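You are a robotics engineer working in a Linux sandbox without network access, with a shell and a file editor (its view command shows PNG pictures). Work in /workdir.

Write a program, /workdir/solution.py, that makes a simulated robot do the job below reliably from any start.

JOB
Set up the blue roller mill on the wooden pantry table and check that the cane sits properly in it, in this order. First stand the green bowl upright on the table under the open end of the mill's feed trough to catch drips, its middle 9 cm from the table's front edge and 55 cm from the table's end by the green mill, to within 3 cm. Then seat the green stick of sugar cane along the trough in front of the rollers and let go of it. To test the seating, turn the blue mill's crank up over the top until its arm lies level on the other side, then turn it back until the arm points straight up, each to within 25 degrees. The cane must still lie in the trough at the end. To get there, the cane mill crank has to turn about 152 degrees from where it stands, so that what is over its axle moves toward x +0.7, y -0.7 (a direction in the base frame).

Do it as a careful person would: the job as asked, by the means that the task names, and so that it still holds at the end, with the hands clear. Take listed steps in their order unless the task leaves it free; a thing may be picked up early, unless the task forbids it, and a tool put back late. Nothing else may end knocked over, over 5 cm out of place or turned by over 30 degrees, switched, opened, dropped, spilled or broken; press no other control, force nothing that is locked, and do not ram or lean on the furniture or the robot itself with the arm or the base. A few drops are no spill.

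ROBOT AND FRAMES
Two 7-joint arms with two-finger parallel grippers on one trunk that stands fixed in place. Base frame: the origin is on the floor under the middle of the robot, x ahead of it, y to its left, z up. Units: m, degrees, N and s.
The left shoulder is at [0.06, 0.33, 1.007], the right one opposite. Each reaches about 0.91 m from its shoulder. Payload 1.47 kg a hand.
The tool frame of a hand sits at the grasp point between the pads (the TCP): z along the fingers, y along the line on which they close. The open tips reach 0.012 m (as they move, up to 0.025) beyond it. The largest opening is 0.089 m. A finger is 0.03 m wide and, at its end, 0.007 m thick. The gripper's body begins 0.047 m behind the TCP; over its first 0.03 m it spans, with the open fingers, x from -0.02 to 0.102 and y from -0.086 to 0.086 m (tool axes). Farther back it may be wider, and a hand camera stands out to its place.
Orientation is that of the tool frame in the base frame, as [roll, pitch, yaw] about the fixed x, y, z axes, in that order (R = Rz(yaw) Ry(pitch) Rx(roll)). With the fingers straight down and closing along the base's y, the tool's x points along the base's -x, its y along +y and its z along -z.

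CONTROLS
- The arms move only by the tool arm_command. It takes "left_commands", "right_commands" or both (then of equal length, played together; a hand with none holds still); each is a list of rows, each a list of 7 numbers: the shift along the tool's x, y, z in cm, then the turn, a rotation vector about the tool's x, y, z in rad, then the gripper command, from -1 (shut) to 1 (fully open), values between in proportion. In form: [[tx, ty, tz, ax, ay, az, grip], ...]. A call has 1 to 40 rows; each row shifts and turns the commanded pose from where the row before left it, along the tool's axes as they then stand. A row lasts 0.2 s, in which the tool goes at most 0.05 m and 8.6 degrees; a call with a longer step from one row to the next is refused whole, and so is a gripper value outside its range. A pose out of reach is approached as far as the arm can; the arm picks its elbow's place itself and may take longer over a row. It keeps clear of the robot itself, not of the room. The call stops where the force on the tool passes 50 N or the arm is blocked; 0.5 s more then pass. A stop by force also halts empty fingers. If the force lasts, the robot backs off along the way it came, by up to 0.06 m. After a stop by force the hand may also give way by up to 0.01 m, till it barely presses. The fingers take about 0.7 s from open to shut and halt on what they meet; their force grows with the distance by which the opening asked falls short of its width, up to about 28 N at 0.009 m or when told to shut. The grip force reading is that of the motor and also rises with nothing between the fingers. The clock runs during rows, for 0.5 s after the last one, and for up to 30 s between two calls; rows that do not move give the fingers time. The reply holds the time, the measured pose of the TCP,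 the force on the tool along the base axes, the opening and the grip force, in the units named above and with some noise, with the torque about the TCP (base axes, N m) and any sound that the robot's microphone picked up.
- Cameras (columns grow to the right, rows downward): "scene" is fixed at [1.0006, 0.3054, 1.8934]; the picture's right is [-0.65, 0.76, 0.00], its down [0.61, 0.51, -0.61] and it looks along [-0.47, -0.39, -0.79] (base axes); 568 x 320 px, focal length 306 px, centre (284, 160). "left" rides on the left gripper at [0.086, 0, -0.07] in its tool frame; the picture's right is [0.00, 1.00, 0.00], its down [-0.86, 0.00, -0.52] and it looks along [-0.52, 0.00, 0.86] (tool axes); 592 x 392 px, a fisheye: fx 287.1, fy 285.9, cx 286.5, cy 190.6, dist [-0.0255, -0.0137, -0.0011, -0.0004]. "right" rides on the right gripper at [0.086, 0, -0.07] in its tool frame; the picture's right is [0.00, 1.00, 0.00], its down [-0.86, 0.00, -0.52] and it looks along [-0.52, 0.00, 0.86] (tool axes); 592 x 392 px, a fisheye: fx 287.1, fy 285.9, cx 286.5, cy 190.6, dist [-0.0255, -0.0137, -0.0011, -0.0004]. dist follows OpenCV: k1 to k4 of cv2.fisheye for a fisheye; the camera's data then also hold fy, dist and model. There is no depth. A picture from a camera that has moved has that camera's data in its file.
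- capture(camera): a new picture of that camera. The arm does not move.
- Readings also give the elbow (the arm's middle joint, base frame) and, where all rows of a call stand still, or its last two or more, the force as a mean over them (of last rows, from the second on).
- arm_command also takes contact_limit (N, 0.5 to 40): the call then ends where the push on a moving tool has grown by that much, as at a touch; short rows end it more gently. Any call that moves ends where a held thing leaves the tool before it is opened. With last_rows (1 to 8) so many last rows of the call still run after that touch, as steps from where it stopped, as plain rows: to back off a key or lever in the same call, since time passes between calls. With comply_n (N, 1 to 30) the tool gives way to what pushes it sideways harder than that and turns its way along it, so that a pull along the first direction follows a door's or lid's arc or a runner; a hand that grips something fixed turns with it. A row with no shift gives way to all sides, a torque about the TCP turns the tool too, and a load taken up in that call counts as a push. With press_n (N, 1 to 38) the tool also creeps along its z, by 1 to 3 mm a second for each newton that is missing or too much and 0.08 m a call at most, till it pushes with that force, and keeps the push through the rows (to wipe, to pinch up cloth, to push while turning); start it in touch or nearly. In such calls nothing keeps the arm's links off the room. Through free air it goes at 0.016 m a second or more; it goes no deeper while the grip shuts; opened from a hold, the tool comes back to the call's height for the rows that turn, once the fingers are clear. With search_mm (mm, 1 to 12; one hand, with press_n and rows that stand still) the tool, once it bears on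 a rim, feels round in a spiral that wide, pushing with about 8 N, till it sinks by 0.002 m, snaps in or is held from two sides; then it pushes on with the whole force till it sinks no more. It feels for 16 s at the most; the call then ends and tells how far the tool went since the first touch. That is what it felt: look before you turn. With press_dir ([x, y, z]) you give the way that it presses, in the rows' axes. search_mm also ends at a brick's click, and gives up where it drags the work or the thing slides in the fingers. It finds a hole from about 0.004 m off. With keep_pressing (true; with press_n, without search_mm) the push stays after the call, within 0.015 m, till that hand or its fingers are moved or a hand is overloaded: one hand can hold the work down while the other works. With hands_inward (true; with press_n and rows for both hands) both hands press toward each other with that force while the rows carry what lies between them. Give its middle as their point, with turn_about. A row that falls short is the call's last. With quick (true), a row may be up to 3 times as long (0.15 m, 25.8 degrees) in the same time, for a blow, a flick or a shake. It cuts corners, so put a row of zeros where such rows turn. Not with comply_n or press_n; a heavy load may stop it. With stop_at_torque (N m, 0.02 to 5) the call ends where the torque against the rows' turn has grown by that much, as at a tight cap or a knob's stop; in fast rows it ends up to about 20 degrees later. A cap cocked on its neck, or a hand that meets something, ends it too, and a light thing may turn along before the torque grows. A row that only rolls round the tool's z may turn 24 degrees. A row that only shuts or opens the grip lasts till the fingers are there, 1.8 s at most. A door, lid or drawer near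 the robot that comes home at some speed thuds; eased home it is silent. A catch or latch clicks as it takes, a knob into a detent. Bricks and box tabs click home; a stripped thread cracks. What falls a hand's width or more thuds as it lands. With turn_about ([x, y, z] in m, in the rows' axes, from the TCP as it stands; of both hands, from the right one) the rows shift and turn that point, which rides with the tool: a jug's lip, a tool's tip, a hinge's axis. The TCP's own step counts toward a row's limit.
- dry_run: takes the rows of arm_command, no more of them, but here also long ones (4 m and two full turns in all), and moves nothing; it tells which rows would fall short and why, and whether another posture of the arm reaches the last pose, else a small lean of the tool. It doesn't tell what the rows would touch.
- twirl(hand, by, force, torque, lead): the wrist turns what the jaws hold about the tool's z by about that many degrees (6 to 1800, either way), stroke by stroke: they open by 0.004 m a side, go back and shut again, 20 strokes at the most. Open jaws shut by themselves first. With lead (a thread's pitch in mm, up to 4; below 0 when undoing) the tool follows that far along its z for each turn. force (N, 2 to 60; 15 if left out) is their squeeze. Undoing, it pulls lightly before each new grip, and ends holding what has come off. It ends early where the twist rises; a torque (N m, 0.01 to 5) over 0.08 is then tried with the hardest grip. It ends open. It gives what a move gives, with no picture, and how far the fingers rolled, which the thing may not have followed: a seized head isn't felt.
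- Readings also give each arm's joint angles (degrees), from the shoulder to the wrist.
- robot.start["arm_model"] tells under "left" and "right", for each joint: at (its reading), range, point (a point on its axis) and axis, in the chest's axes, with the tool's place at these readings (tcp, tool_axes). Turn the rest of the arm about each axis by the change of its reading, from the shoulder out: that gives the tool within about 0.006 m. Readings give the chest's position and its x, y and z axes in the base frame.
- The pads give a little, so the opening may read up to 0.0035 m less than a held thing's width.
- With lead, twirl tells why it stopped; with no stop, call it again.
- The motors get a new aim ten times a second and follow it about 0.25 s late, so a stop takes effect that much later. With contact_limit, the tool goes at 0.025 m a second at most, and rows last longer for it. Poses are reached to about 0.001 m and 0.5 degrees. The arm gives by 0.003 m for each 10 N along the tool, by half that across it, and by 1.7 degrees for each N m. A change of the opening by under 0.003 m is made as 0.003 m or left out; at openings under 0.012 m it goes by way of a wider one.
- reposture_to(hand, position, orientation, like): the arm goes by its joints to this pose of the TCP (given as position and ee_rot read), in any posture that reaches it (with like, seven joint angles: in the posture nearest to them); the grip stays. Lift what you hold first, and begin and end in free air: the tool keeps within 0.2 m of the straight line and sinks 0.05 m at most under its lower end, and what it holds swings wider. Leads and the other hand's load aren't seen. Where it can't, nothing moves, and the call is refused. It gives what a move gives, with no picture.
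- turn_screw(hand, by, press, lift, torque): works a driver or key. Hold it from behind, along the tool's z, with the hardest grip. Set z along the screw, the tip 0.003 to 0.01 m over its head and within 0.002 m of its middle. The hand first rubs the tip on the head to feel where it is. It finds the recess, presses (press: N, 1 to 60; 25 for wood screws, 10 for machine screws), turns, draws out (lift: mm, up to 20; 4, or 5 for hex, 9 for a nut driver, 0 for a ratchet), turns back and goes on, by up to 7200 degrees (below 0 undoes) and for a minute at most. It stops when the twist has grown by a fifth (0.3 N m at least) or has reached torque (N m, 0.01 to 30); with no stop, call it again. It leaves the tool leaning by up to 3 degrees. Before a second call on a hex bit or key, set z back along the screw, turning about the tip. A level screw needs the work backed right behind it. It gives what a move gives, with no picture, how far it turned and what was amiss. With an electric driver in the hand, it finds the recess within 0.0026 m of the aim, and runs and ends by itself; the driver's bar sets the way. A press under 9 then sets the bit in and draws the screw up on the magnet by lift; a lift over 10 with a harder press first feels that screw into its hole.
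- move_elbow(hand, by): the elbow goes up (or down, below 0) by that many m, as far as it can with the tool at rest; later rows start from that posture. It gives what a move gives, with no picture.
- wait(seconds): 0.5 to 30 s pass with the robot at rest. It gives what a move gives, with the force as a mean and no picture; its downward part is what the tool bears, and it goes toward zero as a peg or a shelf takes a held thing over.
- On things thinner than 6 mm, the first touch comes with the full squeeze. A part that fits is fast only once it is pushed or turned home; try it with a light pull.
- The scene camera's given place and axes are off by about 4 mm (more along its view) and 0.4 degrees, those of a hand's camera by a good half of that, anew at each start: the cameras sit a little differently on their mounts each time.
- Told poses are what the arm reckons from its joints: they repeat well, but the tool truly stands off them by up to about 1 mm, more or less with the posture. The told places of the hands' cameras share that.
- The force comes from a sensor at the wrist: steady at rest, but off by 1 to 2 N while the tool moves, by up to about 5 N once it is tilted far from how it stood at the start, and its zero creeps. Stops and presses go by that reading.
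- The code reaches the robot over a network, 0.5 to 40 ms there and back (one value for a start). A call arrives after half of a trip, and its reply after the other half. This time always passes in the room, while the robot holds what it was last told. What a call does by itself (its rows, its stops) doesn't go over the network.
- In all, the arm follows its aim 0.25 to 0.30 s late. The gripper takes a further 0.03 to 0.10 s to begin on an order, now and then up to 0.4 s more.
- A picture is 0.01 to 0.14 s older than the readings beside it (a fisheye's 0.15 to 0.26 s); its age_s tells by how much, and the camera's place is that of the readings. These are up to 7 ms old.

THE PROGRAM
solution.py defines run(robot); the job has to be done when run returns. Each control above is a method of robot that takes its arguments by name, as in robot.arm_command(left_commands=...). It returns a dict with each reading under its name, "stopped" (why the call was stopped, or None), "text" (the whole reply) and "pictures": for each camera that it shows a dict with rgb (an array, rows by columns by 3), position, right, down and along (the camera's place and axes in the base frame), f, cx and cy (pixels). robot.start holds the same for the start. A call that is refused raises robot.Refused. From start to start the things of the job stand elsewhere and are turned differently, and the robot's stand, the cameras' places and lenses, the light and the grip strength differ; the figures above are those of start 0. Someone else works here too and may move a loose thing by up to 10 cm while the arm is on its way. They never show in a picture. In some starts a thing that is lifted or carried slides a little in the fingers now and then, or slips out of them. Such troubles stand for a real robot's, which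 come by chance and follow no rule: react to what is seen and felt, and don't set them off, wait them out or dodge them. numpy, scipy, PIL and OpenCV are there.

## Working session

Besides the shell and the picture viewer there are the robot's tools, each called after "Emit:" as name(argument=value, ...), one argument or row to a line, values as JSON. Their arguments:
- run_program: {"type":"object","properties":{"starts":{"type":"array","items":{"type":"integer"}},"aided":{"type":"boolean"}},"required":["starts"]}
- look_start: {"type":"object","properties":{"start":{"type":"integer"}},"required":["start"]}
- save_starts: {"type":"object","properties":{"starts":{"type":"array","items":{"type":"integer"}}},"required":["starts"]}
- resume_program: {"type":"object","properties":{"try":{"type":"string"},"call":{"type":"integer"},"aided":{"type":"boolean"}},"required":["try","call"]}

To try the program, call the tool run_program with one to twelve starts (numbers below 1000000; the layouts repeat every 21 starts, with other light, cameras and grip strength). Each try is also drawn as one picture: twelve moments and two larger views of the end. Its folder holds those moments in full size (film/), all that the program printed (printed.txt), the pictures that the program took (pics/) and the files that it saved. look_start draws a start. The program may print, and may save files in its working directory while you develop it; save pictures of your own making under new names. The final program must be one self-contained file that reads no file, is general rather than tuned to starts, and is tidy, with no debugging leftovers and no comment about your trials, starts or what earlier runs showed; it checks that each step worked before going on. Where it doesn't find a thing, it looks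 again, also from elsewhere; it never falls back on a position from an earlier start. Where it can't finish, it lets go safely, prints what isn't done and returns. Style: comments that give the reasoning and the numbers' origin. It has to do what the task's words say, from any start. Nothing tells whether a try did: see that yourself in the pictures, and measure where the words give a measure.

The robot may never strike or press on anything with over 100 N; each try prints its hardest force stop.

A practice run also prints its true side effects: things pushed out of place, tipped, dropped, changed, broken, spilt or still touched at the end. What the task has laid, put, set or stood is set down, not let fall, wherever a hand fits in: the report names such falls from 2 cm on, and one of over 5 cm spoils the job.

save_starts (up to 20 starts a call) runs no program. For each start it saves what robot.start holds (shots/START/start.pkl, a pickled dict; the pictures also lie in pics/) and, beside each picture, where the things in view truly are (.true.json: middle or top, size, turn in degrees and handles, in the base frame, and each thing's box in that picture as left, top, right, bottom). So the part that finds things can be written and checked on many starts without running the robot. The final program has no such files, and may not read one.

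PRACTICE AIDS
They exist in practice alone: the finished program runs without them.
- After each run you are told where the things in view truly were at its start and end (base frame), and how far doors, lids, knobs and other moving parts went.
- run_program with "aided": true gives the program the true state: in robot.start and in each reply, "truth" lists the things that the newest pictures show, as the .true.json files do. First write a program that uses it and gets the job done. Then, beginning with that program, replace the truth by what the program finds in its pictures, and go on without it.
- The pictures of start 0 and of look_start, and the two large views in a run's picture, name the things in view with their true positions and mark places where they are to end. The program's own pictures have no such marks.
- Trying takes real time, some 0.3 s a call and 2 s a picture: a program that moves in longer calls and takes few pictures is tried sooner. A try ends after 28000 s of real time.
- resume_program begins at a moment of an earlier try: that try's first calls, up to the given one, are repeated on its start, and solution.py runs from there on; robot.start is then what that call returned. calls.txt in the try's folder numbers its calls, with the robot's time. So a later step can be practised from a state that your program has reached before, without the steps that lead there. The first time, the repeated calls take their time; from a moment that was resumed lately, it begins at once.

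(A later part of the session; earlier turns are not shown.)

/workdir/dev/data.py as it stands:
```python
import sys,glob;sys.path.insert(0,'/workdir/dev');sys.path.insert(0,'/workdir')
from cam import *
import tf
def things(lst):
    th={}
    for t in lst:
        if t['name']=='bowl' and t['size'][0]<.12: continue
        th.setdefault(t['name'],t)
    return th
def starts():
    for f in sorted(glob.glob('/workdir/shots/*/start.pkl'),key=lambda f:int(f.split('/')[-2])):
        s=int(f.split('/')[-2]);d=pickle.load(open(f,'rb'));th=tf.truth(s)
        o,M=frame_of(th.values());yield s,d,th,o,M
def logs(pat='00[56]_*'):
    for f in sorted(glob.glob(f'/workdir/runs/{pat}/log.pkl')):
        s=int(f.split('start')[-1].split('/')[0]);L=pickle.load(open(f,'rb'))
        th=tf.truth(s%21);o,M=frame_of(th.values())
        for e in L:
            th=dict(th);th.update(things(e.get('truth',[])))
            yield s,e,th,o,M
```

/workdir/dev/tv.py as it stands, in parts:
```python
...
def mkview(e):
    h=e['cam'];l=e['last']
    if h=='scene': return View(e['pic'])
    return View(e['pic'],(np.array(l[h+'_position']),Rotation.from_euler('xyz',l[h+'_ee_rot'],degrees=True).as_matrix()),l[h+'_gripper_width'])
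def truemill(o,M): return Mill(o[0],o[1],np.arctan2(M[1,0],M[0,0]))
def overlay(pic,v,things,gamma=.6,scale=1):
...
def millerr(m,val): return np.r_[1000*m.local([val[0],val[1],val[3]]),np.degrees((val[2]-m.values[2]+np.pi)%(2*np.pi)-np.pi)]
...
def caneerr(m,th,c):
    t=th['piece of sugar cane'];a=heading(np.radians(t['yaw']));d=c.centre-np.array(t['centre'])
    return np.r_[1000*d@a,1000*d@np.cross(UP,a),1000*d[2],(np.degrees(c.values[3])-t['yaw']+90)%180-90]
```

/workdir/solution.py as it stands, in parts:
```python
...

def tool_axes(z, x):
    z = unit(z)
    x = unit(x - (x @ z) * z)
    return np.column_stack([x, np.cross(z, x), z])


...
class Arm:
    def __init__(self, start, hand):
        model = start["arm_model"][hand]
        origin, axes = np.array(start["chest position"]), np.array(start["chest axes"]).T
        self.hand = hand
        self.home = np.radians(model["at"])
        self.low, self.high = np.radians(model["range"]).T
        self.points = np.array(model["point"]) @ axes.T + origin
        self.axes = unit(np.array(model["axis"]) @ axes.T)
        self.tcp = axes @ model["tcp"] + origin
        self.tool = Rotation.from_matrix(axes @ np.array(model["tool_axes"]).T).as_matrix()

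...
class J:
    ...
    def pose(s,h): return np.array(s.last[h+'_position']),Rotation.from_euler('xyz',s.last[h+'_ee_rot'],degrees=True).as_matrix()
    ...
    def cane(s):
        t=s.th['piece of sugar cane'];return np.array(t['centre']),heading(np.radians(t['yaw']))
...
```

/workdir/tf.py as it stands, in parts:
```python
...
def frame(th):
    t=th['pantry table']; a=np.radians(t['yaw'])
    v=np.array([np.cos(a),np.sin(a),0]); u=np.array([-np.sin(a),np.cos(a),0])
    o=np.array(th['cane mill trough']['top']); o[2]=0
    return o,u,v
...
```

```bash
cd /workdir && mkdir -p old && cp dev/p1_motion.py dev/p2_vision.py solution.py old/ && cat > dev/p1_motion.py <<'E'
"""Set up the cane mill: bowl under the trough, cane in the trough, crank over and back.

The things are found by fitting their outlines to the colours in the pictures. Each grasp is
planned on the arm's model before the arm moves, and each step ends with a look or a reading
that tells whether it worked. A step that did not work is begun anew from what is seen then.

Lengths are in m and angles in rad. A pose is (position, axes), with the axes as columns.
"""
import itertools
from collections import namedtuple

import cv2
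import numpy as np
from scipy.optimize import least_squares
from scipy.spatial.transform import Rotation
from scipy.special import expit

UP = np.array([0.0, 0.0, 1.0])
FULL_OPENING = 0.089                            # from the robot's description

# The task's own measures: the bowl's middle from the table's front edge and from its end, and the
# crank's two stops. Crank angles count from straight up, positive away from the trough.
FROM_EDGE, FROM_END = 0.09, 0.55
LEVEL, UPRIGHT = np.pi / 2, 0.0

# Sizes measured on the things themselves. Places are in the mill's frame: the origin lies on the
# floor under the trough's middle, x runs toward the rollers and y toward the green mill.
TABLE_Z, TROUGH_Z, WALL_Z = 0.84, 1.027, 1.044  # table top, trough floor, top of the trough's walls
BOWL_RADIUS, BOWL_HEIGHT = 0.065, 0.056
BOWL_RINGS = [(0.012, 0.062), (0.024, 0.057), (0.036, 0.05), (0.048, 0.04)]   # depth under the rim, radius
CANE_RADIUS, CANE_LENGTH = 0.013, 0.16
AXLE = np.array([0.125, 0.0, 1.074])
CRANK_RADIUS, ARM_RADIUS, ARM_Y = 0.15, 0.005, -0.091
HANDLE_RADIUS, HANDLE_LENGTH, HANDLE_Y = 0.011, 0.075, -0.135

# Boxes are (lowest corner, highest corner).
FRAME_BOXES = [
    ((0.08, 0.055, TABLE_Z), (0.17, 0.073, 1.120)),       # side plates
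    ((0.08, -0.073, TABLE_Z), (0.17, -0.055, 1.120)),
    ((0.08, -0.055, 1.106), (0.17, 0.055, 1.124)),        # lid
    ((0.08, 0.055, TABLE_Z), (0.17, 0.099, 0.846)),       # feet
    ((0.08, -0.099, TABLE_Z), (0.17, -0.055, 0.846)),
]
INSIDE_BOX = ((0.079, -0.054, TABLE_Z), (0.171, 0.054, 1.106))      # the room between the plates
ROLLER_BOX = ((0.104, -0.055, 0.96), (0.17, 0.055, 1.106))
TROUGH_BOX = ((-0.085, -0.027, 1.024), (0.085, 0.027, WALL_Z))
TROUGH_SHEETS = [
    ((-0.085, -0.027, 1.024), (0.085, 0.027, TROUGH_Z)),
    ((-0.085, 0.024, 1.024), (0.085, 0.027, WALL_Z)),
    ((-0.085, -0.027, 1.024), (0.085, -0.024, WALL_Z)),
]
TROUGH_FLANKS = [((-0.085, y, 1.024), (0.085, y, WALL_Z - 0.001)) for y in (-0.027, 0.027)]
TABLE_BOX = ((-0.195, -1.11, 0.0), (0.365, 0.55, TABLE_Z))
# Three boxes cover the disc that the crank can sweep; they stand in for it until it is measured.
CRANK_BOXES = [(AXLE + [-x, -0.175, -z], AXLE + [x, -0.085, z]) for x, z in ((0.162, 0.08), (0.13, 0.13), (0.08, 0.162))]
# The rest of the pantry, as keep-out zones for the arms.
ROOM_BOXES = [
    ((0.365, -2.0, 0.0), (1.0, 2.0, 3.0)),                # wall
    ((-0.45, 0.55, 0.0), (0.365, 1.3, 0.92)),             # freezer
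    ((0.03, 0.33, TABLE_Z), (0.31, 0.52, 1.32)),          # green mill with its dish
    ((0.18, 0.235, 0.92), (0.22, 0.34, 1.09)),            # its crank
    ((0.04, -0.43, TABLE_Z), (0.28, -0.33, 0.93)),        # nutcracker
    ((0.21, -0.40, TABLE_Z), (0.31, -0.36, 1.21)),        # its lever
    ((0.12, -1.2, 1.25), (0.365, -0.45, 1.8)),            # shelf
    ((-0.18, -0.34, TABLE_Z), (-0.01, -0.17, 0.885)),     # nut dish
    ((-0.14, 0.41, TABLE_Z), (0.0, 0.52, 0.915)),         # mug
]


# ---------------------------------------------------------------------------------- geometry

def unit(v):
    v = np.asarray(v, float)
    return v / np.linalg.norm(v, axis=-1, keepdims=True)


def turn(vector):
    return Rotation.from_rotvec(vector).as_matrix()


def heading(angle):
    return np.array([np.cos(angle), np.sin(angle), 0.0])


def leaning(toward, tilt):
    """Straight down, leant by tilt toward a level direction."""
    return toward * np.sin(tilt) - UP * np.cos(tilt)


def tool_axes(z, x):
    """Axes with this z, and x as near as can be to the given one."""
    z = unit(z)
    x = unit(x - (x @ z) * z)
    return np.column_stack([x, np.cross(z, x), z])


def between(a, b, count):
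    """Evenly spaced poses after a, up to and including b."""
    (p0, r0), (p1, r1) = a, b
    spin = Rotation.from_matrix(r1 @ r0.T).as_rotvec()
    shares = np.arange(1, count + 1) / count
    return [(p0 + s * (p1 - p0), r @ r0) for s, r in zip(shares, turn(shares[:, None] * spin))]


def shifted(pose, by):
    return pose[0] + by, pose[1]


def backed(pose, by):
    """The pose drawn back along its own fingers."""
    return shifted(pose, -by * pose[1][:, 2])


def crank_point(angle, y, radius=CRANK_RADIUS):
    return AXLE + [radius * np.sin(angle), y, radius * np.cos(angle)]


class Frame:
    """A level frame in the base frame. For the mill, z only takes up a camera's error in height."""

    def __init__(self, x, y, yaw, z=0.0):
        self.values = np.array([x, y, yaw, z], float)
        self.origin = np.array([x, y, z], float)
        self.axes = turn(yaw * UP)
        self.yaw, self.inward, self.along = yaw, self.axes[:, 0], self.axes[:, 1]

    def base(self, points):
        return np.asarray(points, float) @ self.axes.T + self.origin

    def local(self, points):
        return (np.asarray(points, float) - self.origin) @ self.axes


# ---------------------------------------------------------------------------------- planning

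class Arm:
    """Kinematics from robot.start["arm_model"]; q holds one posture in each row."""

    FINGER_BALLS, HAND_BALLS = 6, 18            # how many of the first balls() belong to each

    def __init__(self, start, name):
        model = start["arm_model"][name]
        origin, axes = np.array(start["chest position"]), np.array(start["chest axes"]).T
        self.home = np.radians(model["at"])
        self.low, self.high = np.radians(model["range"]).T
        self.points = np.array(model["point"]) @ axes.T + origin
        self.axes = unit(np.array(model["axis"]) @ axes.T)
        self.tcp = axes @ model["tcp"] + origin
        self.tool = Rotation.from_matrix(axes @ np.array(model["tool_axes"]).T).as_matrix()

    def forward(self, q):
        """The tool's positions and axes, and a point on each joint's axis with its direction."""
        count = len(q)
        spin, shift = np.tile(np.eye(3), (count, 1, 1)), np.zeros((count, 3))
        points, axes = np.empty((count, 7, 3)), np.empty((count, 7, 3))
        for j in range(7):
            points[:, j], axes[:, j] = spin @ self.points[j] + shift, spin @ self.axes[j]
            spin = spin @ turn((q[:, j:j + 1] - self.home[j]) * self.axes[j])
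            shift = points[:, j] - spin @ self.points[j]
        return spin @ self.tcp + shift, spin @ self.tool, points, axes

    def solve(self, position, axes, q, steps):
        """Postures for these poses by the least joint motion, as rows move the arm; and which got there."""
        lever = 0.25                            # weighs turns against shifts: about the hand's length
        for step in range(steps + 1):
            p, r, points, joint_axes = self.forward(q)
            spin = Rotation.from_matrix(axes @ r.transpose(0, 2, 1)).as_rotvec()
            error = np.hstack([position - p, lever * spin])
            if step == steps:
                return q, np.linalg.norm(error, axis=1) < 0.001
            jac = np.concatenate([np.cross(joint_axes, p[:, None] - points), lever * joint_axes], 2)
            damped = jac.transpose(0, 2, 1) @ jac + 1e-4 * np.eye(6)
            change = (jac @ np.linalg.solve(damped, error[..., None]))[..., 0]
            change /= np.maximum(1, np.abs(change).max(1, keepdims=True) / 0.4)
            q = np.clip(q + change, self.low + 0.08, self.high - 0.08)

    def balls(self, q, opening):
        """Centres and radii of balls that cover the arm, sized from its description and pictures."""
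        p, r, points, axes = self.forward(q)
        y, sides = opening / 2, (-1, 1)
        hand = [(x, s * (y + 0.005), 0.015, 0.009) for s in sides for x in (-0.008, 0.008)]       # tips
        hand += [(0, s * (y + 0.008), -0.012, 0.018) for s in sides]                              # fingers
        hand += [(0, s * (y + 0.024), -0.055, 0.022) for s in sides]                              # knuckles
        hand += [(0, s * 0.024, -0.072, 0.036) for s in sides] + [(0, s * 0.015, -0.125, 0.042) for s in sides]
        hand += [(-0.04, 0, -0.1, 0.028), (0.09, 0, -0.085, 0.027), (0.055, 0, -0.11, 0.02)]      # plug, camera
        hand = np.array(hand + [(0, 0, z, 0.048) for z in (-0.175, -0.22, -0.265)])               # flange
        shoulder, upper, elbow, wrist = (points[:, j] for j in (1, 2, 3, 5))
        forearm = axes[:, 4] * np.sign(np.sum(axes[:, 4] * (wrist - elbow), 1, keepdims=True))
        links = [(wrist - t * forearm, 0.06) for t in (0, 0.07, 0.14, 0.21)]
        links += [(wrist + 0.06 * axes[:, 5], 0.055), (wrist + 0.04 * axes[:, 5] - 0.08 * forearm, 0.06)]
        links += [((wrist - 0.21 * forearm + elbow) / 2 - 0.05 * axes[:, 3], 0.07)]
        links += [(elbow, 0.07), (elbow - 0.07 * axes[:, 3], 0.065)]
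        links += [(shoulder + t * (upper - shoulder), 0.07) for t in (0.55, 0.8)]
        centres = [p[:, None] + hand[:, :3] @ r.transpose(0, 2, 1), np.stack([c for c, _ in links], 1)]
        return np.concatenate(centres, 1), np.r_[hand[:, 3], [radius for _, radius in links]]


class Space:
    """What one arm has to keep clear of: boxes in the mill's frame, and groups of (centres, radii)."""

    def __init__(self, arm, mill, boxes, balls, rng):
        self.arm, self.mill, self.rng = arm, mill, rng
        self.boxes = np.array(boxes + [TROUGH_BOX, TABLE_BOX])
        self.centres = np.concatenate([centres for centres, _ in balls])
        self.radii = np.concatenate([np.broadcast_to(radii, len(centres)) for centres, radii in balls])

    def gaps(self, points, radii, boxes):
        local = self.mill.local(points)[..., None, :]
        outside = np.maximum(boxes[:, 0] - local, local - boxes[:, 1])
        to_boxes = np.linalg.norm(np.maximum(outside, 0), axis=-1) + np.minimum(outside.max(-1), 0)
        to_balls = np.linalg.norm(points[..., None, :] - self.centres, axis=-1) - self.radii
        return (np.minimum(to_boxes.min(-1), to_balls.min(-1)) - radii).min(1)

    def clearance(self, q, opening, working=False):
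        """The smallest gap of each posture. Fingers at work may come close, and down to trough and table."""
        centres, radii = self.arm.balls(q, opening)
        n, m = Arm.FINGER_BALLS, Arm.HAND_BALLS
        fingers = self.gaps(centres[:, :n], radii[:n], self.boxes[:-2] if working else self.boxes)
        rest = self.gaps(centres[:, n:], radii[n:], self.boxes)
        foot = centres[:, :m] - self.arm.points[0]          # the hand against the arm's own foot
        foot[..., 2] = np.maximum(foot[..., 2] - 0.05, 0)
        own = (np.linalg.norm(foot, axis=-1) - 0.11 - radii[:m]).min(1)
        return np.min([fingers + (0.01 if working else 0), rest, own], 0)

    def postures(self, position, axes, now, tries=10):
        """Postures for these poses, solved from the present one and from scattered elbow-up ones."""
        spread = self.rng.normal(size=(len(position), tries, 7)) * [0.6, 0.3, 0.6, 0.3, 0.9, 0.4, 0]
        seeds = [0, 0.2, 0, 1.5, 0, 1.2, 0] + spread
        reach = position - self.arm.points[0]
        seeds[..., 0] = self.arm.axes[0, 2] * np.arctan2(reach[:, 1], reach[:, 0])[:, None]
        seeds[..., 0] += 0.3 * spread[..., 0] - 0.8 * spread[..., 2]    # joint 3 turns the same way as joint 1
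        seeds[..., 6] = np.linspace(-2.6, 2.6, tries)
        seeds[:, 0] = now
        index = np.repeat(np.arange(len(position)), tries)
        q, reached = self.arm.solve(position[index], axes[index], seeds.reshape(-1, 7), 25)
        return index[reached], q[reached]

    def choose(self, paths, penalties, now, opening):
        """Cost, number and first posture of the best of equally long paths; None if none is free."""
        position = np.array([[p for p, _ in path] for path in paths])
        axes = np.array([[r for _, r in path] for path in paths])
        index, q = self.postures(position[:, 0], axes[:, 0], now)
        track, gap = np.empty((len(q), 0, 7)), np.full(len(q), np.inf)
        for k in range(position.shape[1]):
            if not len(q):
                break
            after, good = self.arm.solve(position[index, k], axes[index, k], q, 4)
            gap = np.minimum(gap, self.clearance(after, opening, working=True))
            good &= (gap > 0) & (np.abs(after - q).max(1) < 0.7)        # a larger jump is a singular pose
            index, q, gap = index[good], after[good], gap[good]
            track = np.concatenate([track[good], q[:, None]], 1)
        if not len(q):
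            return None
        to_limit = np.minimum(track - self.arm.low, self.arm.high - track).min((1, 2))
        bend = track[:, :, 3]
        # Room comes first (3 cm are wanted, 1 cm badly), then distance from the joints' limits and from
        # a stretched or folded elbow; short ways and an untwisted upper arm settle the rest.
        cost = (np.asarray(penalties)[index]
                + 100 * np.maximum(0.03 - gap, 0) + 300 * np.maximum(0.01 - gap, 0)
                + 4 * np.maximum(0.35 - to_limit, 0)
                + 3 * np.maximum(0.8 - bend.min(1), 0) + 2 * np.maximum(bend.max(1) - 2.6, 0)
                + 0.075 * np.abs(np.diff(track, axis=1)).sum((1, 2))
                + 0.08 * np.abs(track[:, 0] - now) @ [1, 1, 1, 1, 1, 1, 0.5]
                + 0.3 * np.abs(track[:, :, 2]).max(1))
        best = np.argmin(cost)
        return cost[best], index[best], track[best, 0]

    def route(self, start, goal, opening):
        """Postures, the goal last, between which the joints can run straight; None if none are found."""
        shares = np.linspace(0, 1, 25)
        at_start, at_goal = self.clearance(np.array([start, goal]), opening)

        def free(a, b, gap_a=1.0, gap_b=1.0):
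            q = a + shares[:, None] * (b - a)
            p = self.arm.forward(q)[0]
            line = p[0] + shares[:, None] * (p[-1] - p[0])
            # reposture_to allows 0.2 m off the line and 0.05 m of sinking; a quarter is kept in hand.
            if np.linalg.norm(p - line, axis=1).max() > 0.15 or p[:, 2].min() < min(p[0, 2], p[-1, 2]) - 0.035:
                return False
            # 4 cm of room on the way; from an end that has less, the room only has to grow.
            wanted = np.minimum(gap_a + 0.1 * shares, gap_b + 0.1 * (1 - shares)) - 0.004
            return np.all(self.clearance(q, opening) >= np.minimum(wanted, 0.04))

        if free(start, goal, at_start, at_goal):
            return [goal]
        count = 1500
        vias = start + self.rng.uniform(0, 1, (count, 1)) * (goal - start)
        vias += self.rng.normal(size=(count, 7)) * self.rng.uniform(0.05, 0.6, (count, 1))
        vias = np.clip(vias, self.arm.low + 0.2, self.arm.high - 0.2)
        vias = vias[self.clearance(vias, opening) > 0.05]
        detour = np.linalg.norm(vias - start, axis=1) + np.linalg.norm(vias - goal, axis=1)
        firsts, lasts = [], []
        for via in vias[np.argsort(detour)][:400]:
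            first, last = free(start, via, gap_a=at_start), free(via, goal, gap_b=at_goal)
            if first and last:
                return [via, goal]
            firsts += [via] if first else []
            lasts += [via] if last else []
        return next(([a, b, goal] for a, b in itertools.product(firsts[:15], lasts[:15]) if free(a, b)), None)
E
cat > dev/p2_vision.py <<'E'


# ---------------------------------------------------------------------------------- seeing

def ramp(value, low, high):
    """0 at low, 1 at high."""
    return np.clip((value - low) / (high - low), 0, 1)


def hit(origin, rays, boxes, pad=0.0):
    """How far each ray runs until it enters one of the boxes; inf if it never does."""
    nearest = np.full(len(rays), np.inf)
    inverse = 1 / np.where(np.abs(rays) < 1e-9, 1e-9, rays).T
    for low, high in np.asarray(boxes, float):
        a, b = (low - pad - origin)[:, None] * inverse, (high + pad - origin)[:, None] * inverse
        enter, leave = np.minimum(a, b).max(0), np.maximum(a, b).min(0)
        nearest = np.where((enter <= leave) & (leave > 0), np.minimum(nearest, enter), nearest)
    return nearest


def box_miss(origin, rays, boxes):
    """By how much each ray misses the boxes, by separating axes; below 0 inside their outline."""
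    size, sine = np.abs(rays), np.sqrt(1.000001 - rays ** 2)
    misses = []
    for low, high in np.asarray(boxes, float):
        half = (high - low) / 2
        width = size[:, [1, 2, 0]] * half[[2, 0, 1]] + size[:, [2, 0, 1]] * half[[1, 2, 0]]
        misses.append(((np.abs(np.cross(rays, low + half - origin)) - width) / sine).max(1))
    return np.min(misses, 0)


def rod_miss(origin, rays, centre, axis, radius, length):
    """The same for a cylinder with flat ends."""
    slant = np.abs(rays @ axis)
    sine = np.sqrt(1.000001 - slant ** 2)
    across = np.cross(rays, axis) / sine[:, None]
    sideways = np.abs(across @ (centre - origin))
    lengthwise = np.abs(np.cross(across, rays) @ (centre - origin))
    end_face = slant * np.sqrt(np.maximum(radius ** 2 - sideways ** 2, 0))
    return np.maximum(sideways - radius, lengthwise - length / 2 * sine - end_face)


def on_plane(origin, rays, point, normal=UP):
    """Where the rays meet a plane; far away for those that run away from it."""
    run = ((point - origin) @ normal) / (rays @ normal + 1e-12)
    return origin + np.where(run > 0, run, 1e3)[:, None] * rays


def gripper_boxes(opening):
    """What a hand hides from its own camera, in its tool frame: body, fingers and knuckles."""
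    y, tip = opening / 2, 0.023 - 1.5 * opening ** 2        # the tips draw back as the fingers open
    boxes = [((-0.04, -0.065, -0.16), (0.045, 0.065, -0.056))]
    for x, inner, outer, back, front in ((0.014, y, y + 0.013, -0.03, tip), (0.012, y + 0.002, y + 0.027, -0.06, tip - 0.042)):
        boxes += [((-x, inner, back), (x, outer, front)), ((-x, -outer, back), (x, -inner, front))]
    return boxes


class View:
    """A picture as one ray for each pixel, with how well (0 to 1) the pixel shows each colour."""

    def __init__(self, picture, tool=None, opening=None):
        self.size = picture["rgb"].shape[:2]
        self.origin, self.focal = np.array(picture["position"]), picture["f"]
        rows, columns = np.indices(self.size).reshape(2, -1)
        x = (columns - picture["cx"]) / picture["f"]
        y = (rows - picture["cy"]) / picture.get("fy", picture["f"])
        z, self.usable = np.ones_like(x), np.ones(len(x), bool)
        if picture.get("model") == "fisheye":
            radius = angle = np.hypot(x, y) + 1e-9
            for _ in range(4):
                angle = radius / np.polyval([*picture["dist"][::-1], 1], angle ** 2)
            z, self.usable = radius / np.tan(angle), radius < 0.98      # the lens is black beyond
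        self.rays = unit(np.column_stack([x, y, z]) @ np.array([picture["right"], picture["down"], picture["along"]]))
        if tool is not None:
            position, axes = tool
            self.usable &= np.isinf(hit((self.origin - position) @ axes, self.rays @ axes, gripper_boxes(opening), 0.002))

        # Differences between the channels are taken as shares of the brightest one, so that exposure
        # drops out; the 12 keeps the grain of dark pixels from counting. Each ramp lies between a
        # thing's share and its background's: blue paint 0.3 and more against 0.1 for tinted greys,
        # the bowl 0.55 against 0.25 for the green mill, the cane 0.2 to 0.3 against 0.03 for wood.
        red, green, blue = cv2.split(cv2.GaussianBlur(picture["rgb"].astype(np.float32), (0, 0), 0.7))
        value = np.maximum(np.maximum(red, green), blue) + 12
        warmth = (red - blue) / value
        bowl = ramp((green - np.maximum(red, blue)) / value, 0.2, 0.4)
        lime = ramp((green - (red + blue) / 2) / value, 0.07, 0.15) * ramp(warmth, 0.02, 0.12)
        lime *= ramp((green - red) / value, 0.35, 0.25)
        block = np.ones((5, 5))                 # bridges the cane's glint, and removes the bowl's lime fringe
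        lime = cv2.morphologyEx(lime, cv2.MORPH_CLOSE, block) * (1 - cv2.dilate(bowl, block))
        colours = {
            "blue": ramp(-warmth, 0.1, 0.24) * ramp((blue - green) / value, -0.08, 0),
            "green": bowl,
            "lime": lime,
            "steel": np.maximum(ramp(warmth, 0.18, 0.06), lime) * (1 - bowl),       # with the cane in it
            "wood": ramp((red - blue) / max(np.percentile(red - blue, 80), 10), 0.25, 0.5),  # unlike the dim floor
        }
        self.colours = {name: colour.ravel() for name, colour in colours.items()}


# A shape is made from a few values. It has a colour, a centre and a size that bounds it; miss() tells
# by how much rays pass outside its outline, and unclear() on which rays its colour can't be foretold.

class Body:
    """The mill's blue frame, from the values of the mill's Frame."""

    colour, size = "blue", 0.2

    def __init__(self, values):
        self.mill = Frame(*values)
        self.centre = self.mill.base([AXLE[0], 0, (TABLE_Z + 1.124) / 2])

    def miss(self, origin, rays):
        return box_miss(self.mill.local(origin), rays @ self.mill.axes, FRAME_BOXES)

    def unclear(self, origin, rays):
        origin, rays = self.mill.local(origin), rays @ self.mill.axes
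        return hit(origin, rays, [INSIDE_BOX, TROUGH_BOX]) < hit(origin, rays, FRAME_BOXES)


class Trough:
    """The steel trough against the table, from the same values. Its flanks mirror the wood."""

    colour, size = "steel", 0.1

    def __init__(self, values):
        self.mill = Frame(*values)
        self.centre = self.mill.base([0, 0, WALL_Z])

    def miss(self, origin, rays):
        return box_miss(self.mill.local(origin), rays @ self.mill.axes, TROUGH_SHEETS)

    def unclear(self, origin, rays):
        origin, rays = self.mill.local(origin), rays @ self.mill.axes
        behind = on_plane(origin, rays, TABLE_Z * UP)[:, 0]
        return ((hit(origin, rays, TROUGH_FLANKS) < hit(origin, rays, TROUGH_SHEETS) + 0.001)
                | np.isfinite(hit(origin, rays, FRAME_BOXES + [INSIDE_BOX], 0.004))
                | (behind < TABLE_BOX[0][0] + 0.01) | (behind > TABLE_BOX[1][0] - 0.01))


class Crank:
    """The crank's blue arm, from the mill's values and the crank's angle."""

    colour, size = "blue", CRANK_RADIUS / 2 + ARM_RADIUS

    def __init__(self, values):
        self.mill, self.angle = Frame(*values[:4]), values[4]
        self.centre = self.mill.base(crank_point(self.angle, ARM_Y, CRANK_RADIUS / 2))
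        self.axis = self.mill.inward * np.sin(self.angle) + UP * np.cos(self.angle)
        self.handle = self.mill.base(crank_point(self.angle, HANDLE_Y))

    def miss(self, origin, rays):
        return rod_miss(origin, rays, self.centre, self.axis, ARM_RADIUS, CRANK_RADIUS + ARM_RADIUS)

    def unclear(self, origin, rays):
        mill = hit(self.mill.local(origin), rays @ self.mill.axes, FRAME_BOXES + [INSIDE_BOX, TROUGH_BOX], 0.003)
        return np.isfinite(mill) | (rod_miss(origin, rays, self.handle, self.mill.along, HANDLE_RADIUS, HANDLE_LENGTH) < 0)

    def balls(self):
        arm = self.centre + np.linspace(-0.07, 0.07, 8)[:, None] * self.axis
        return np.r_[arm, self.handle + np.linspace(-0.03, 0.04, 5)[:, None] * self.mill.along], 0.014


class Corner:
    """The table's front edge and its end by the green mill, from their corner's x, y and yaw."""

    colour, size = "wood", 0.42

    def __init__(self, values):
        self.frame = Frame(*values, TABLE_Z)
        self.centre = self.frame.base([0, -0.33, 0])

    def miss(self, origin, rays):
        x, y, _ = self.frame.local(on_plane(origin, rays, TABLE_Z * UP)).T
        return np.maximum(-x, y)

    def unclear(self, origin, rays):
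        x, y, _ = self.frame.local(on_plane(origin, rays, TABLE_Z * UP)).T
        return (x > 0.25) | (y < -0.7)          # things stand in the way beyond


class Loose:
    """A round thing that can be carried, from its centre and its axis."""

    def __init__(self, values):
        self.centre, self.axis = np.array(values[:3]), unit(values[3:])
        self.values = np.r_[self.centre, self.axis]

    def carried(self, before, after):
        """Where it goes with a hand that moves between these poses."""
        spin = after[1] @ before[1].T
        return type(self)(np.r_[after[0] + spin @ (self.centre - before[0]), spin @ self.axis])


class Bowl(Loose):
    """The bowl's rim, which bounds its green inside. The outside mirrors the table."""

    name, colour, size = "bowl", "green", BOWL_RADIUS

    def miss(self, origin, rays, depth=0.0, radius=BOWL_RADIUS):
        centre = self.centre - depth * self.axis
        return np.linalg.norm(on_plane(origin, rays, centre, self.axis) - centre, axis=1) - radius

    def unclear(self, origin, rays):
        wall = np.min([self.miss(origin, rays, *ring) for ring in BOWL_RINGS], 0)
        return (wall < 0) & (self.miss(origin, rays) > 0.002)

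    def balls(self):
        return self.centre - 0.016 * UP + 0.048 * np.array([heading(k * np.pi / 6) for k in range(12)]), 0.022


class Cane(Loose):
    name, colour, size = "cane", "lime", CANE_LENGTH / 2

    def miss(self, origin, rays):
        return rod_miss(origin, rays, self.centre, self.axis, CANE_RADIUS, CANE_LENGTH)

    def unclear(self, origin, rays):
        return np.zeros(len(rays), bool)

    def balls(self):
        return self.centre + np.linspace(-0.07, 0.07, 8)[:, None] * self.axis, 0.015


def samples(view, shape, band, mill):
    """Rays on the shape and in a band round it, the colour seen on them, and which of them count."""
    offset = shape.centre - view.origin
    distance = np.linalg.norm(offset)
    cone = min(1.3 * (shape.size + band) / distance, 1.4)
    index = np.flatnonzero(view.rays @ offset > distance * np.cos(cone))
    count = int(6000 * max(1, 0.1 * shape.size / band))     # leaves a thousand or so in the band
    index = np.random.default_rng(0).permutation(index)[:count]
    index = index[shape.miss(view.origin, view.rays[index]) < band]
    rays = view.rays[index]
    shown = view.usable[index] & ~shape.unclear(view.origin, rays)
    if mill is not None:                        # the mill, grown by two pixels, may stand in front
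        boxes = FRAME_BOXES + TROUGH_SHEETS + [ROLLER_BOX]
        shown &= hit(mill.local(view.origin), rays @ mill.axes, boxes, 2 * distance / view.focal) > distance - 0.02
    return rays, view.colours[shape.colour][index], shown


def fit(kinds, view, guess, spread, reach, mill=None, finest=0.0):
    """The values for which these kinds of shape lie best on their colours.

    spread tells how far each value may be off (0 holds it), reach how far the outline may be off.
    The outline is blurred that widely at first and sharpened in steps, down to about a pixel.
    """
    guess, spread = np.array(guess, float), np.array(spread, float)
    free = np.diag(spread)[spread > 0]
    steps = np.zeros(len(free))
    finest = max(finest, 0.8 * np.linalg.norm(kinds[0](guess).centre - view.origin) / view.focal)
    widest = max(reach / 3, finest)
    for blur in np.geomspace(widest, finest, 2 + int(np.log2(widest / finest))):
        cues = []
        for kind in kinds:
            shape = kind(guess + steps @ free)
            rays, seen, shown = samples(view, shape, 4 * blur, mill)
            edge = shown & (shape.miss(view.origin, rays) > -4 * blur)
            cues.append((kind, rays[edge][:1500], seen[edge][:1500]))

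        def residuals(trial):
            # Neighbouring pixels err alike, so an outline weighs as 400 pixels however many it has.
            errors = [(expit(-kind(guess + trial @ free).miss(view.origin, rays) / blur) - seen)
                      * np.sqrt(400 / (len(seen) + 100)) for kind, rays, seen in cues]
            return np.concatenate([trial] + errors)

        steps = least_squares(residuals, steps, method="lm", ftol=1e-3, diff_step=1e-4, max_nfev=60).x
    return guess + steps @ free


def match(view, shape, mill=None):
    """The colour's share inside the outline less its share just outside: near 1 for a true find.

    It falls off where less than 30 percent of the shape can be seen.
    """
    rays, seen, shown = samples(view, shape, 0.012, mill)
    miss = shape.miss(view.origin, rays)
    inside, outside = seen[shown & (miss < 0)], seen[shown & (miss > 0.002)]
    return inside.sum() / max(len(inside), 0.3 * np.sum(miss < 0), 30) - outside.sum() / max(len(outside), 1)


def best_match(view, shapes, mill=None):
    """The shape that matches best, or None. Glints and shade cost a true one up to a third."""
    scores = [match(view, shape, mill) for shape in shapes]
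    return shapes[np.argmax(scores)] if shapes and max(scores) > 0.6 else None


def patches(view, colour, height, least_area):
    """The larger patches of a colour, each as points on the level plane at that height."""
    mask = ((view.colours[colour] > 0.5) & view.usable).reshape(view.size).astype(np.uint8)
    _, labels, stats, _ = cv2.connectedComponentsWithStats(cv2.morphologyEx(mask, cv2.MORPH_OPEN, np.ones((2, 2))))
    for label in 1 + np.argsort(-stats[1:, cv2.CC_STAT_AREA])[:25]:
        points = on_plane(view.origin, view.rays[labels.ravel() == label], height * UP)
        middle = np.median(points, 0)
        area = len(points) * (np.linalg.norm(middle - view.origin) / view.focal) ** 2
        if area > least_area and np.linalg.norm(middle[:2]) < 1.4:      # no arm reaches farther
            yield middle, points


def refit_mill(view, mill, reach=0.015):
    """The mill's frame as this view shows it, or None. Things measured against it share its errors."""
    values = fit([Body, Trough], view, mill.values, [reach, reach, 3 * reach, 0.002], reach)
    return Frame(*values) if best_match(view, [Body(values)]) else None


def find_mill(view):
    """The mill's frame, or None. Its trough points to the table's front, the robot's side."""
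    bodies = []
    for middle, _ in patches(view, "blue", 1.0, 0.004):     # a sixth of the mill's smaller side
        for yaw in np.arctan2(middle[1], middle[0]) + np.radians([-60, -30, 0, 30, 60]):
            guess = [*(middle - AXLE[0] * heading(yaw))[:2], yaw, 0]
            bodies.append(Body(fit([Body], view, guess, [0.05, 0.05, 0.3, 0], 0.05, finest=0.006)))
    body = best_match(view, bodies)
    mill = body and refit_mill(view, body.mill, 0.03)
    return mill and refit_mill(view, mill)


def find_bowl_place(view, mill):
    """The place that the task's two measures give on the table, or None if its edges aren't clear."""
    guess = [*mill.base([TABLE_BOX[0][0], TABLE_BOX[1][1], 0])[:2], mill.yaw]
    corner = best_match(view, [Corner(fit([Corner], view, guess, [0.05, 0.05, 0.05], 0.04))])
    return corner and corner.frame.base([FROM_EDGE, -FROM_END, 0])


def over_table(mill, point):
    low, high = np.array(TABLE_BOX)[:, :2]
    return np.all((low < mill.local(point)[:2]) & (mill.local(point)[:2] < high))


def find_bowl(view, mill):
    """The bowl where it stands upright on the table, or None."""
    return best_match(view, [
        Bowl(fit([Bowl], view, [*middle, *UP], [0.05, 0.05, 0, 0, 0, 0], 0.04, mill))
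        for middle, _ in patches(view, "green", TABLE_Z + BOWL_HEIGHT, 0.001) if over_table(mill, middle)], mill)


def find_cane(view, mill):
    """The cane where it lies on the table, or None."""
    canes = []
    for middle, points in patches(view, "lime", TABLE_Z + CANE_RADIUS, 0.0005):
        if over_table(mill, middle):
            axis = np.linalg.svd(points - points.mean(0), full_matrices=False)[2][0]
            canes.append(Cane(fit([Cane], view, [*middle, *axis], [0.05, 0.05, 0, 0.3, 0.3, 0], 0.04, mill)))
    return best_match(view, canes, mill)


def find_cane_in_trough(view, mill):
    """The cane where it lies lengthwise on the trough's floor, or None."""
    canes = [Cane(fit([Cane], view, [*mill.base([x, 0, TROUGH_Z + CANE_RADIUS]), *mill.inward],
                      [0.03, 0.03, 0, 0.1, 0.1, 0], 0.02, mill)) for x in (0.01, -0.03, -0.07)]
    # The walls leave it 11 mm to each side and some 8 degrees; a little is added for the view's error.
    return best_match(view, [cane for cane in canes if abs(mill.local(cane.centre)[1]) < 0.014
                             and abs(cane.axis @ mill.along) < 0.17], mill)


def find_crank(view, mill):
    """The crank, or None. In steps of 3 degrees its tip moves by less than the arm's thickness."""
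    cranks = [Crank([*mill.values, angle]) for angle in np.radians(np.arange(-180, 180, 3))]
    nearest = max(cranks, key=lambda crank: match(view, crank))
    return best_match(view, [Crank(fit([Crank], view, [*mill.values, nearest.angle], [0, 0, 0, 0, 0.05], 0.01))])
E
sed -i 's/return Mill(o\[0\]/return Frame(o[0]/; s/(np.degrees(c.values\[3\])-t/(np.degrees(np.arctan2(c.axis[1],c.axis[0]))-t/' dev/tv.py
cat > /tmp/c.py <<'E'
exec(open('/workdir/dev/tv.py').read())
for s,e,th,o,M in logs():
    if e['tag'] in('cane_left',) and e['cam']!='scene':
        v=mkview(e);m=truemill(o,M);a=th['cane mill crank']['now']-180;t=time.time()
        f=refit_mill(v,m);k=find_crank(v,f);c=find_cane_in_trough(v,f)
        print(s,millerr(m,f.values),'%.2f'%match(v,Body(f.values)),'crank %.1f %.2f'%(np.degrees(k.angle)-a,match(v,k)),1000*m.local(k.handle)-1000*crank_point(np.radians(a),HANDLE_Y),'cane',1000*(f.local(c.centre)-m.local(th['piece of sugar cane']['centre'])),'%.2f'%match(v,c,f),find_cane(v,f),round(time.time()-t,1))
E
cat > /tmp/d.py <<'E'
exec(open('/workdir/dev/tv.py').read())
for s,d,th,o,M in starts():
    v=View(d['pictures']['scene']);m=truemill(o,M);t=time.time()
    f=find_mill(v)
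    print(s,f and '%.2f %s'%(match(v,Body(f.values)),millerr(m,f.values).round()),end='; ')
E
export OMP_NUM_THREADS=1 OPENBLAS_NUM_THREADS=1; python3 /tmp/c.py > /tmp/o0 2>&1 & python3 /tmp/d.py > /tmp/o1 2>&1; wait; cat /tmp/o0 /tmp/o1
```

```text
0 [ 0.2 -2.4  1.  -0.1] 0.93 crank 1.5 0.91 [ 1.8 -2.4  4.4] cane [ 1.5  0.  -0. ] 0.93 None 0.6
1 [-2.1  1.7 -2.   0.2] 0.91 crank 0.8 0.91 [-0.8  1.6 -0.2] cane [ 0.6 -0.1 -0. ] 0.94 None 1.3
10 [-4.8  0.5  2.4 -0.2] 0.86 crank 1.6 0.93 [-3.3  0.6  5.9] cane [ 2.2 -0.3 -0. ] 0.94 None 1.5
12 [ 1.2  0.5 -1.6  0. ] 0.92 crank 0.8 0.94 [2.2 0.5 0.2] cane [ 2.1 -0.7 -0. ] 0.92 None 1.5
13 [-0.6 -1.6  0.3 -0.1] 0.91 crank 1.4 0.92 [ 0.9 -1.6  3.4] cane [ 1.7  0.1 -0. ] 0.94 None 1.5
14 [-2.6 -1.2 -0.9  0. ] 0.89 crank 0.5 0.94 [-2.  -1.2  0.1] cane [ 1.7 -0.1 -0. ] 0.96 None 1.6
19 [-1.7 -0.5  0.9 -0.2] 0.89 crank 1.5 0.91 [-0.2 -0.4  4.4] cane [ 3.2  0.  -0. ] 0.93 None 1.5
2 [-0.8 -1.  -1.6 -0. ] 0.86 crank 0.3 0.93 [-0.5 -1.  -0.9] cane [ 1.4  0.  -0. ] 0.94 None 1.6
20 [-3.   2.7  1.5  0.2] 0.97 crank 1.2 0.94 [-0.9  2.7  4.2] cane [ 2.1 -0.  -0. ] 0.87 None 1.5
7 [ 1.8  0.4  1.4 -0. ] 0.90 crank 1.6 0.92 [3.8 0.4 5.1] cane [ 1.8 -0.6 -0. ] 0.95 None 1.5
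8 [-5.   1.8  2.9 -0. ] 0.90 crank 0.7 0.93 [-4.2  1.9  4.6] cane [ 2.   0.1 -0. ] 0.90 None 1.7
0 0.95 [-2. -7. -1. -0.]; 1 0.91 [ 4.  2. -1. -0.]; 2 0.95 [14.  2. -2. -1.]; 3 0.91 [ 5.  6.  1. -2.]; 4 0.90 [ 10. -14.   0.  -1.]; 5 0.94 [10. -1. -1. -0.]; 6 0.89 [ -2. -11.   2.   1.]; 7 0.91 [ 8. 11. -3.  0.]; 8 0.94 [ 3. -6. -3. -0.]; 9 0.93 [ 2.  7.  1. -0.]; 10 0.92 [-8. -5. -1.  1.]; 11 0.93 [ 2. -0. -1. -1.]; 12 0.94 [-1.  4. -0. -0.]; 13 0.92 [3. 4. 0. 0.]; 14 0.87 [ 4. 17. -2. -2.]; 15 0.91 [-1. -9. -0. -0.]; 16 0.95 [ 4.  4. -2. -1.]; 17 0.90 [10.  2. -2. -1.]; 18 0.92 [ -3. -13.  -0.  -1.]; 19 0.91 [-5. -4. -0.  0.]; 20 0.90 [ 7. -8.  1. -0.]; 21 0.80 [-3.  3. -2.  0.]; 22 0.90 [ 3. -8.  0.  0.]; 23 0.88 [-0. -0.  2.  1.]; 24 0.90 [ 4. -4. -1. -2.]; 25 0.94 [ 5. -3. -1. -1.]; 26 0.92 [-8. -3. -1. -1.]; 27 0.94 [-0. -1. -2. -0.]; 28 0.86 [-6. -8. -2.  0.]; 29 0.93 [ 7. -3. -0. -0.]; 30 0.94 [ 4. -6. -1. -1.]; 31 0.93 [10. 13. -1.  0.]; 32 0.93 [-4. -3. -2. -2.]; 33 0.80 [-7.  7. -3. -0.]; 34 0.89 [ 13. -10.  -0.  -1.]; 35 0.82 [ 7. -9. -3. -1.]; 36 0.88 [11. -7. -1. -1.]; 37 0.95 [ 5. -1.  0. -1.]; 38 0.90 [ 1. -3. -0.  1.]; 39 0.92 [ 5. 14. -0. -0.]; 
```

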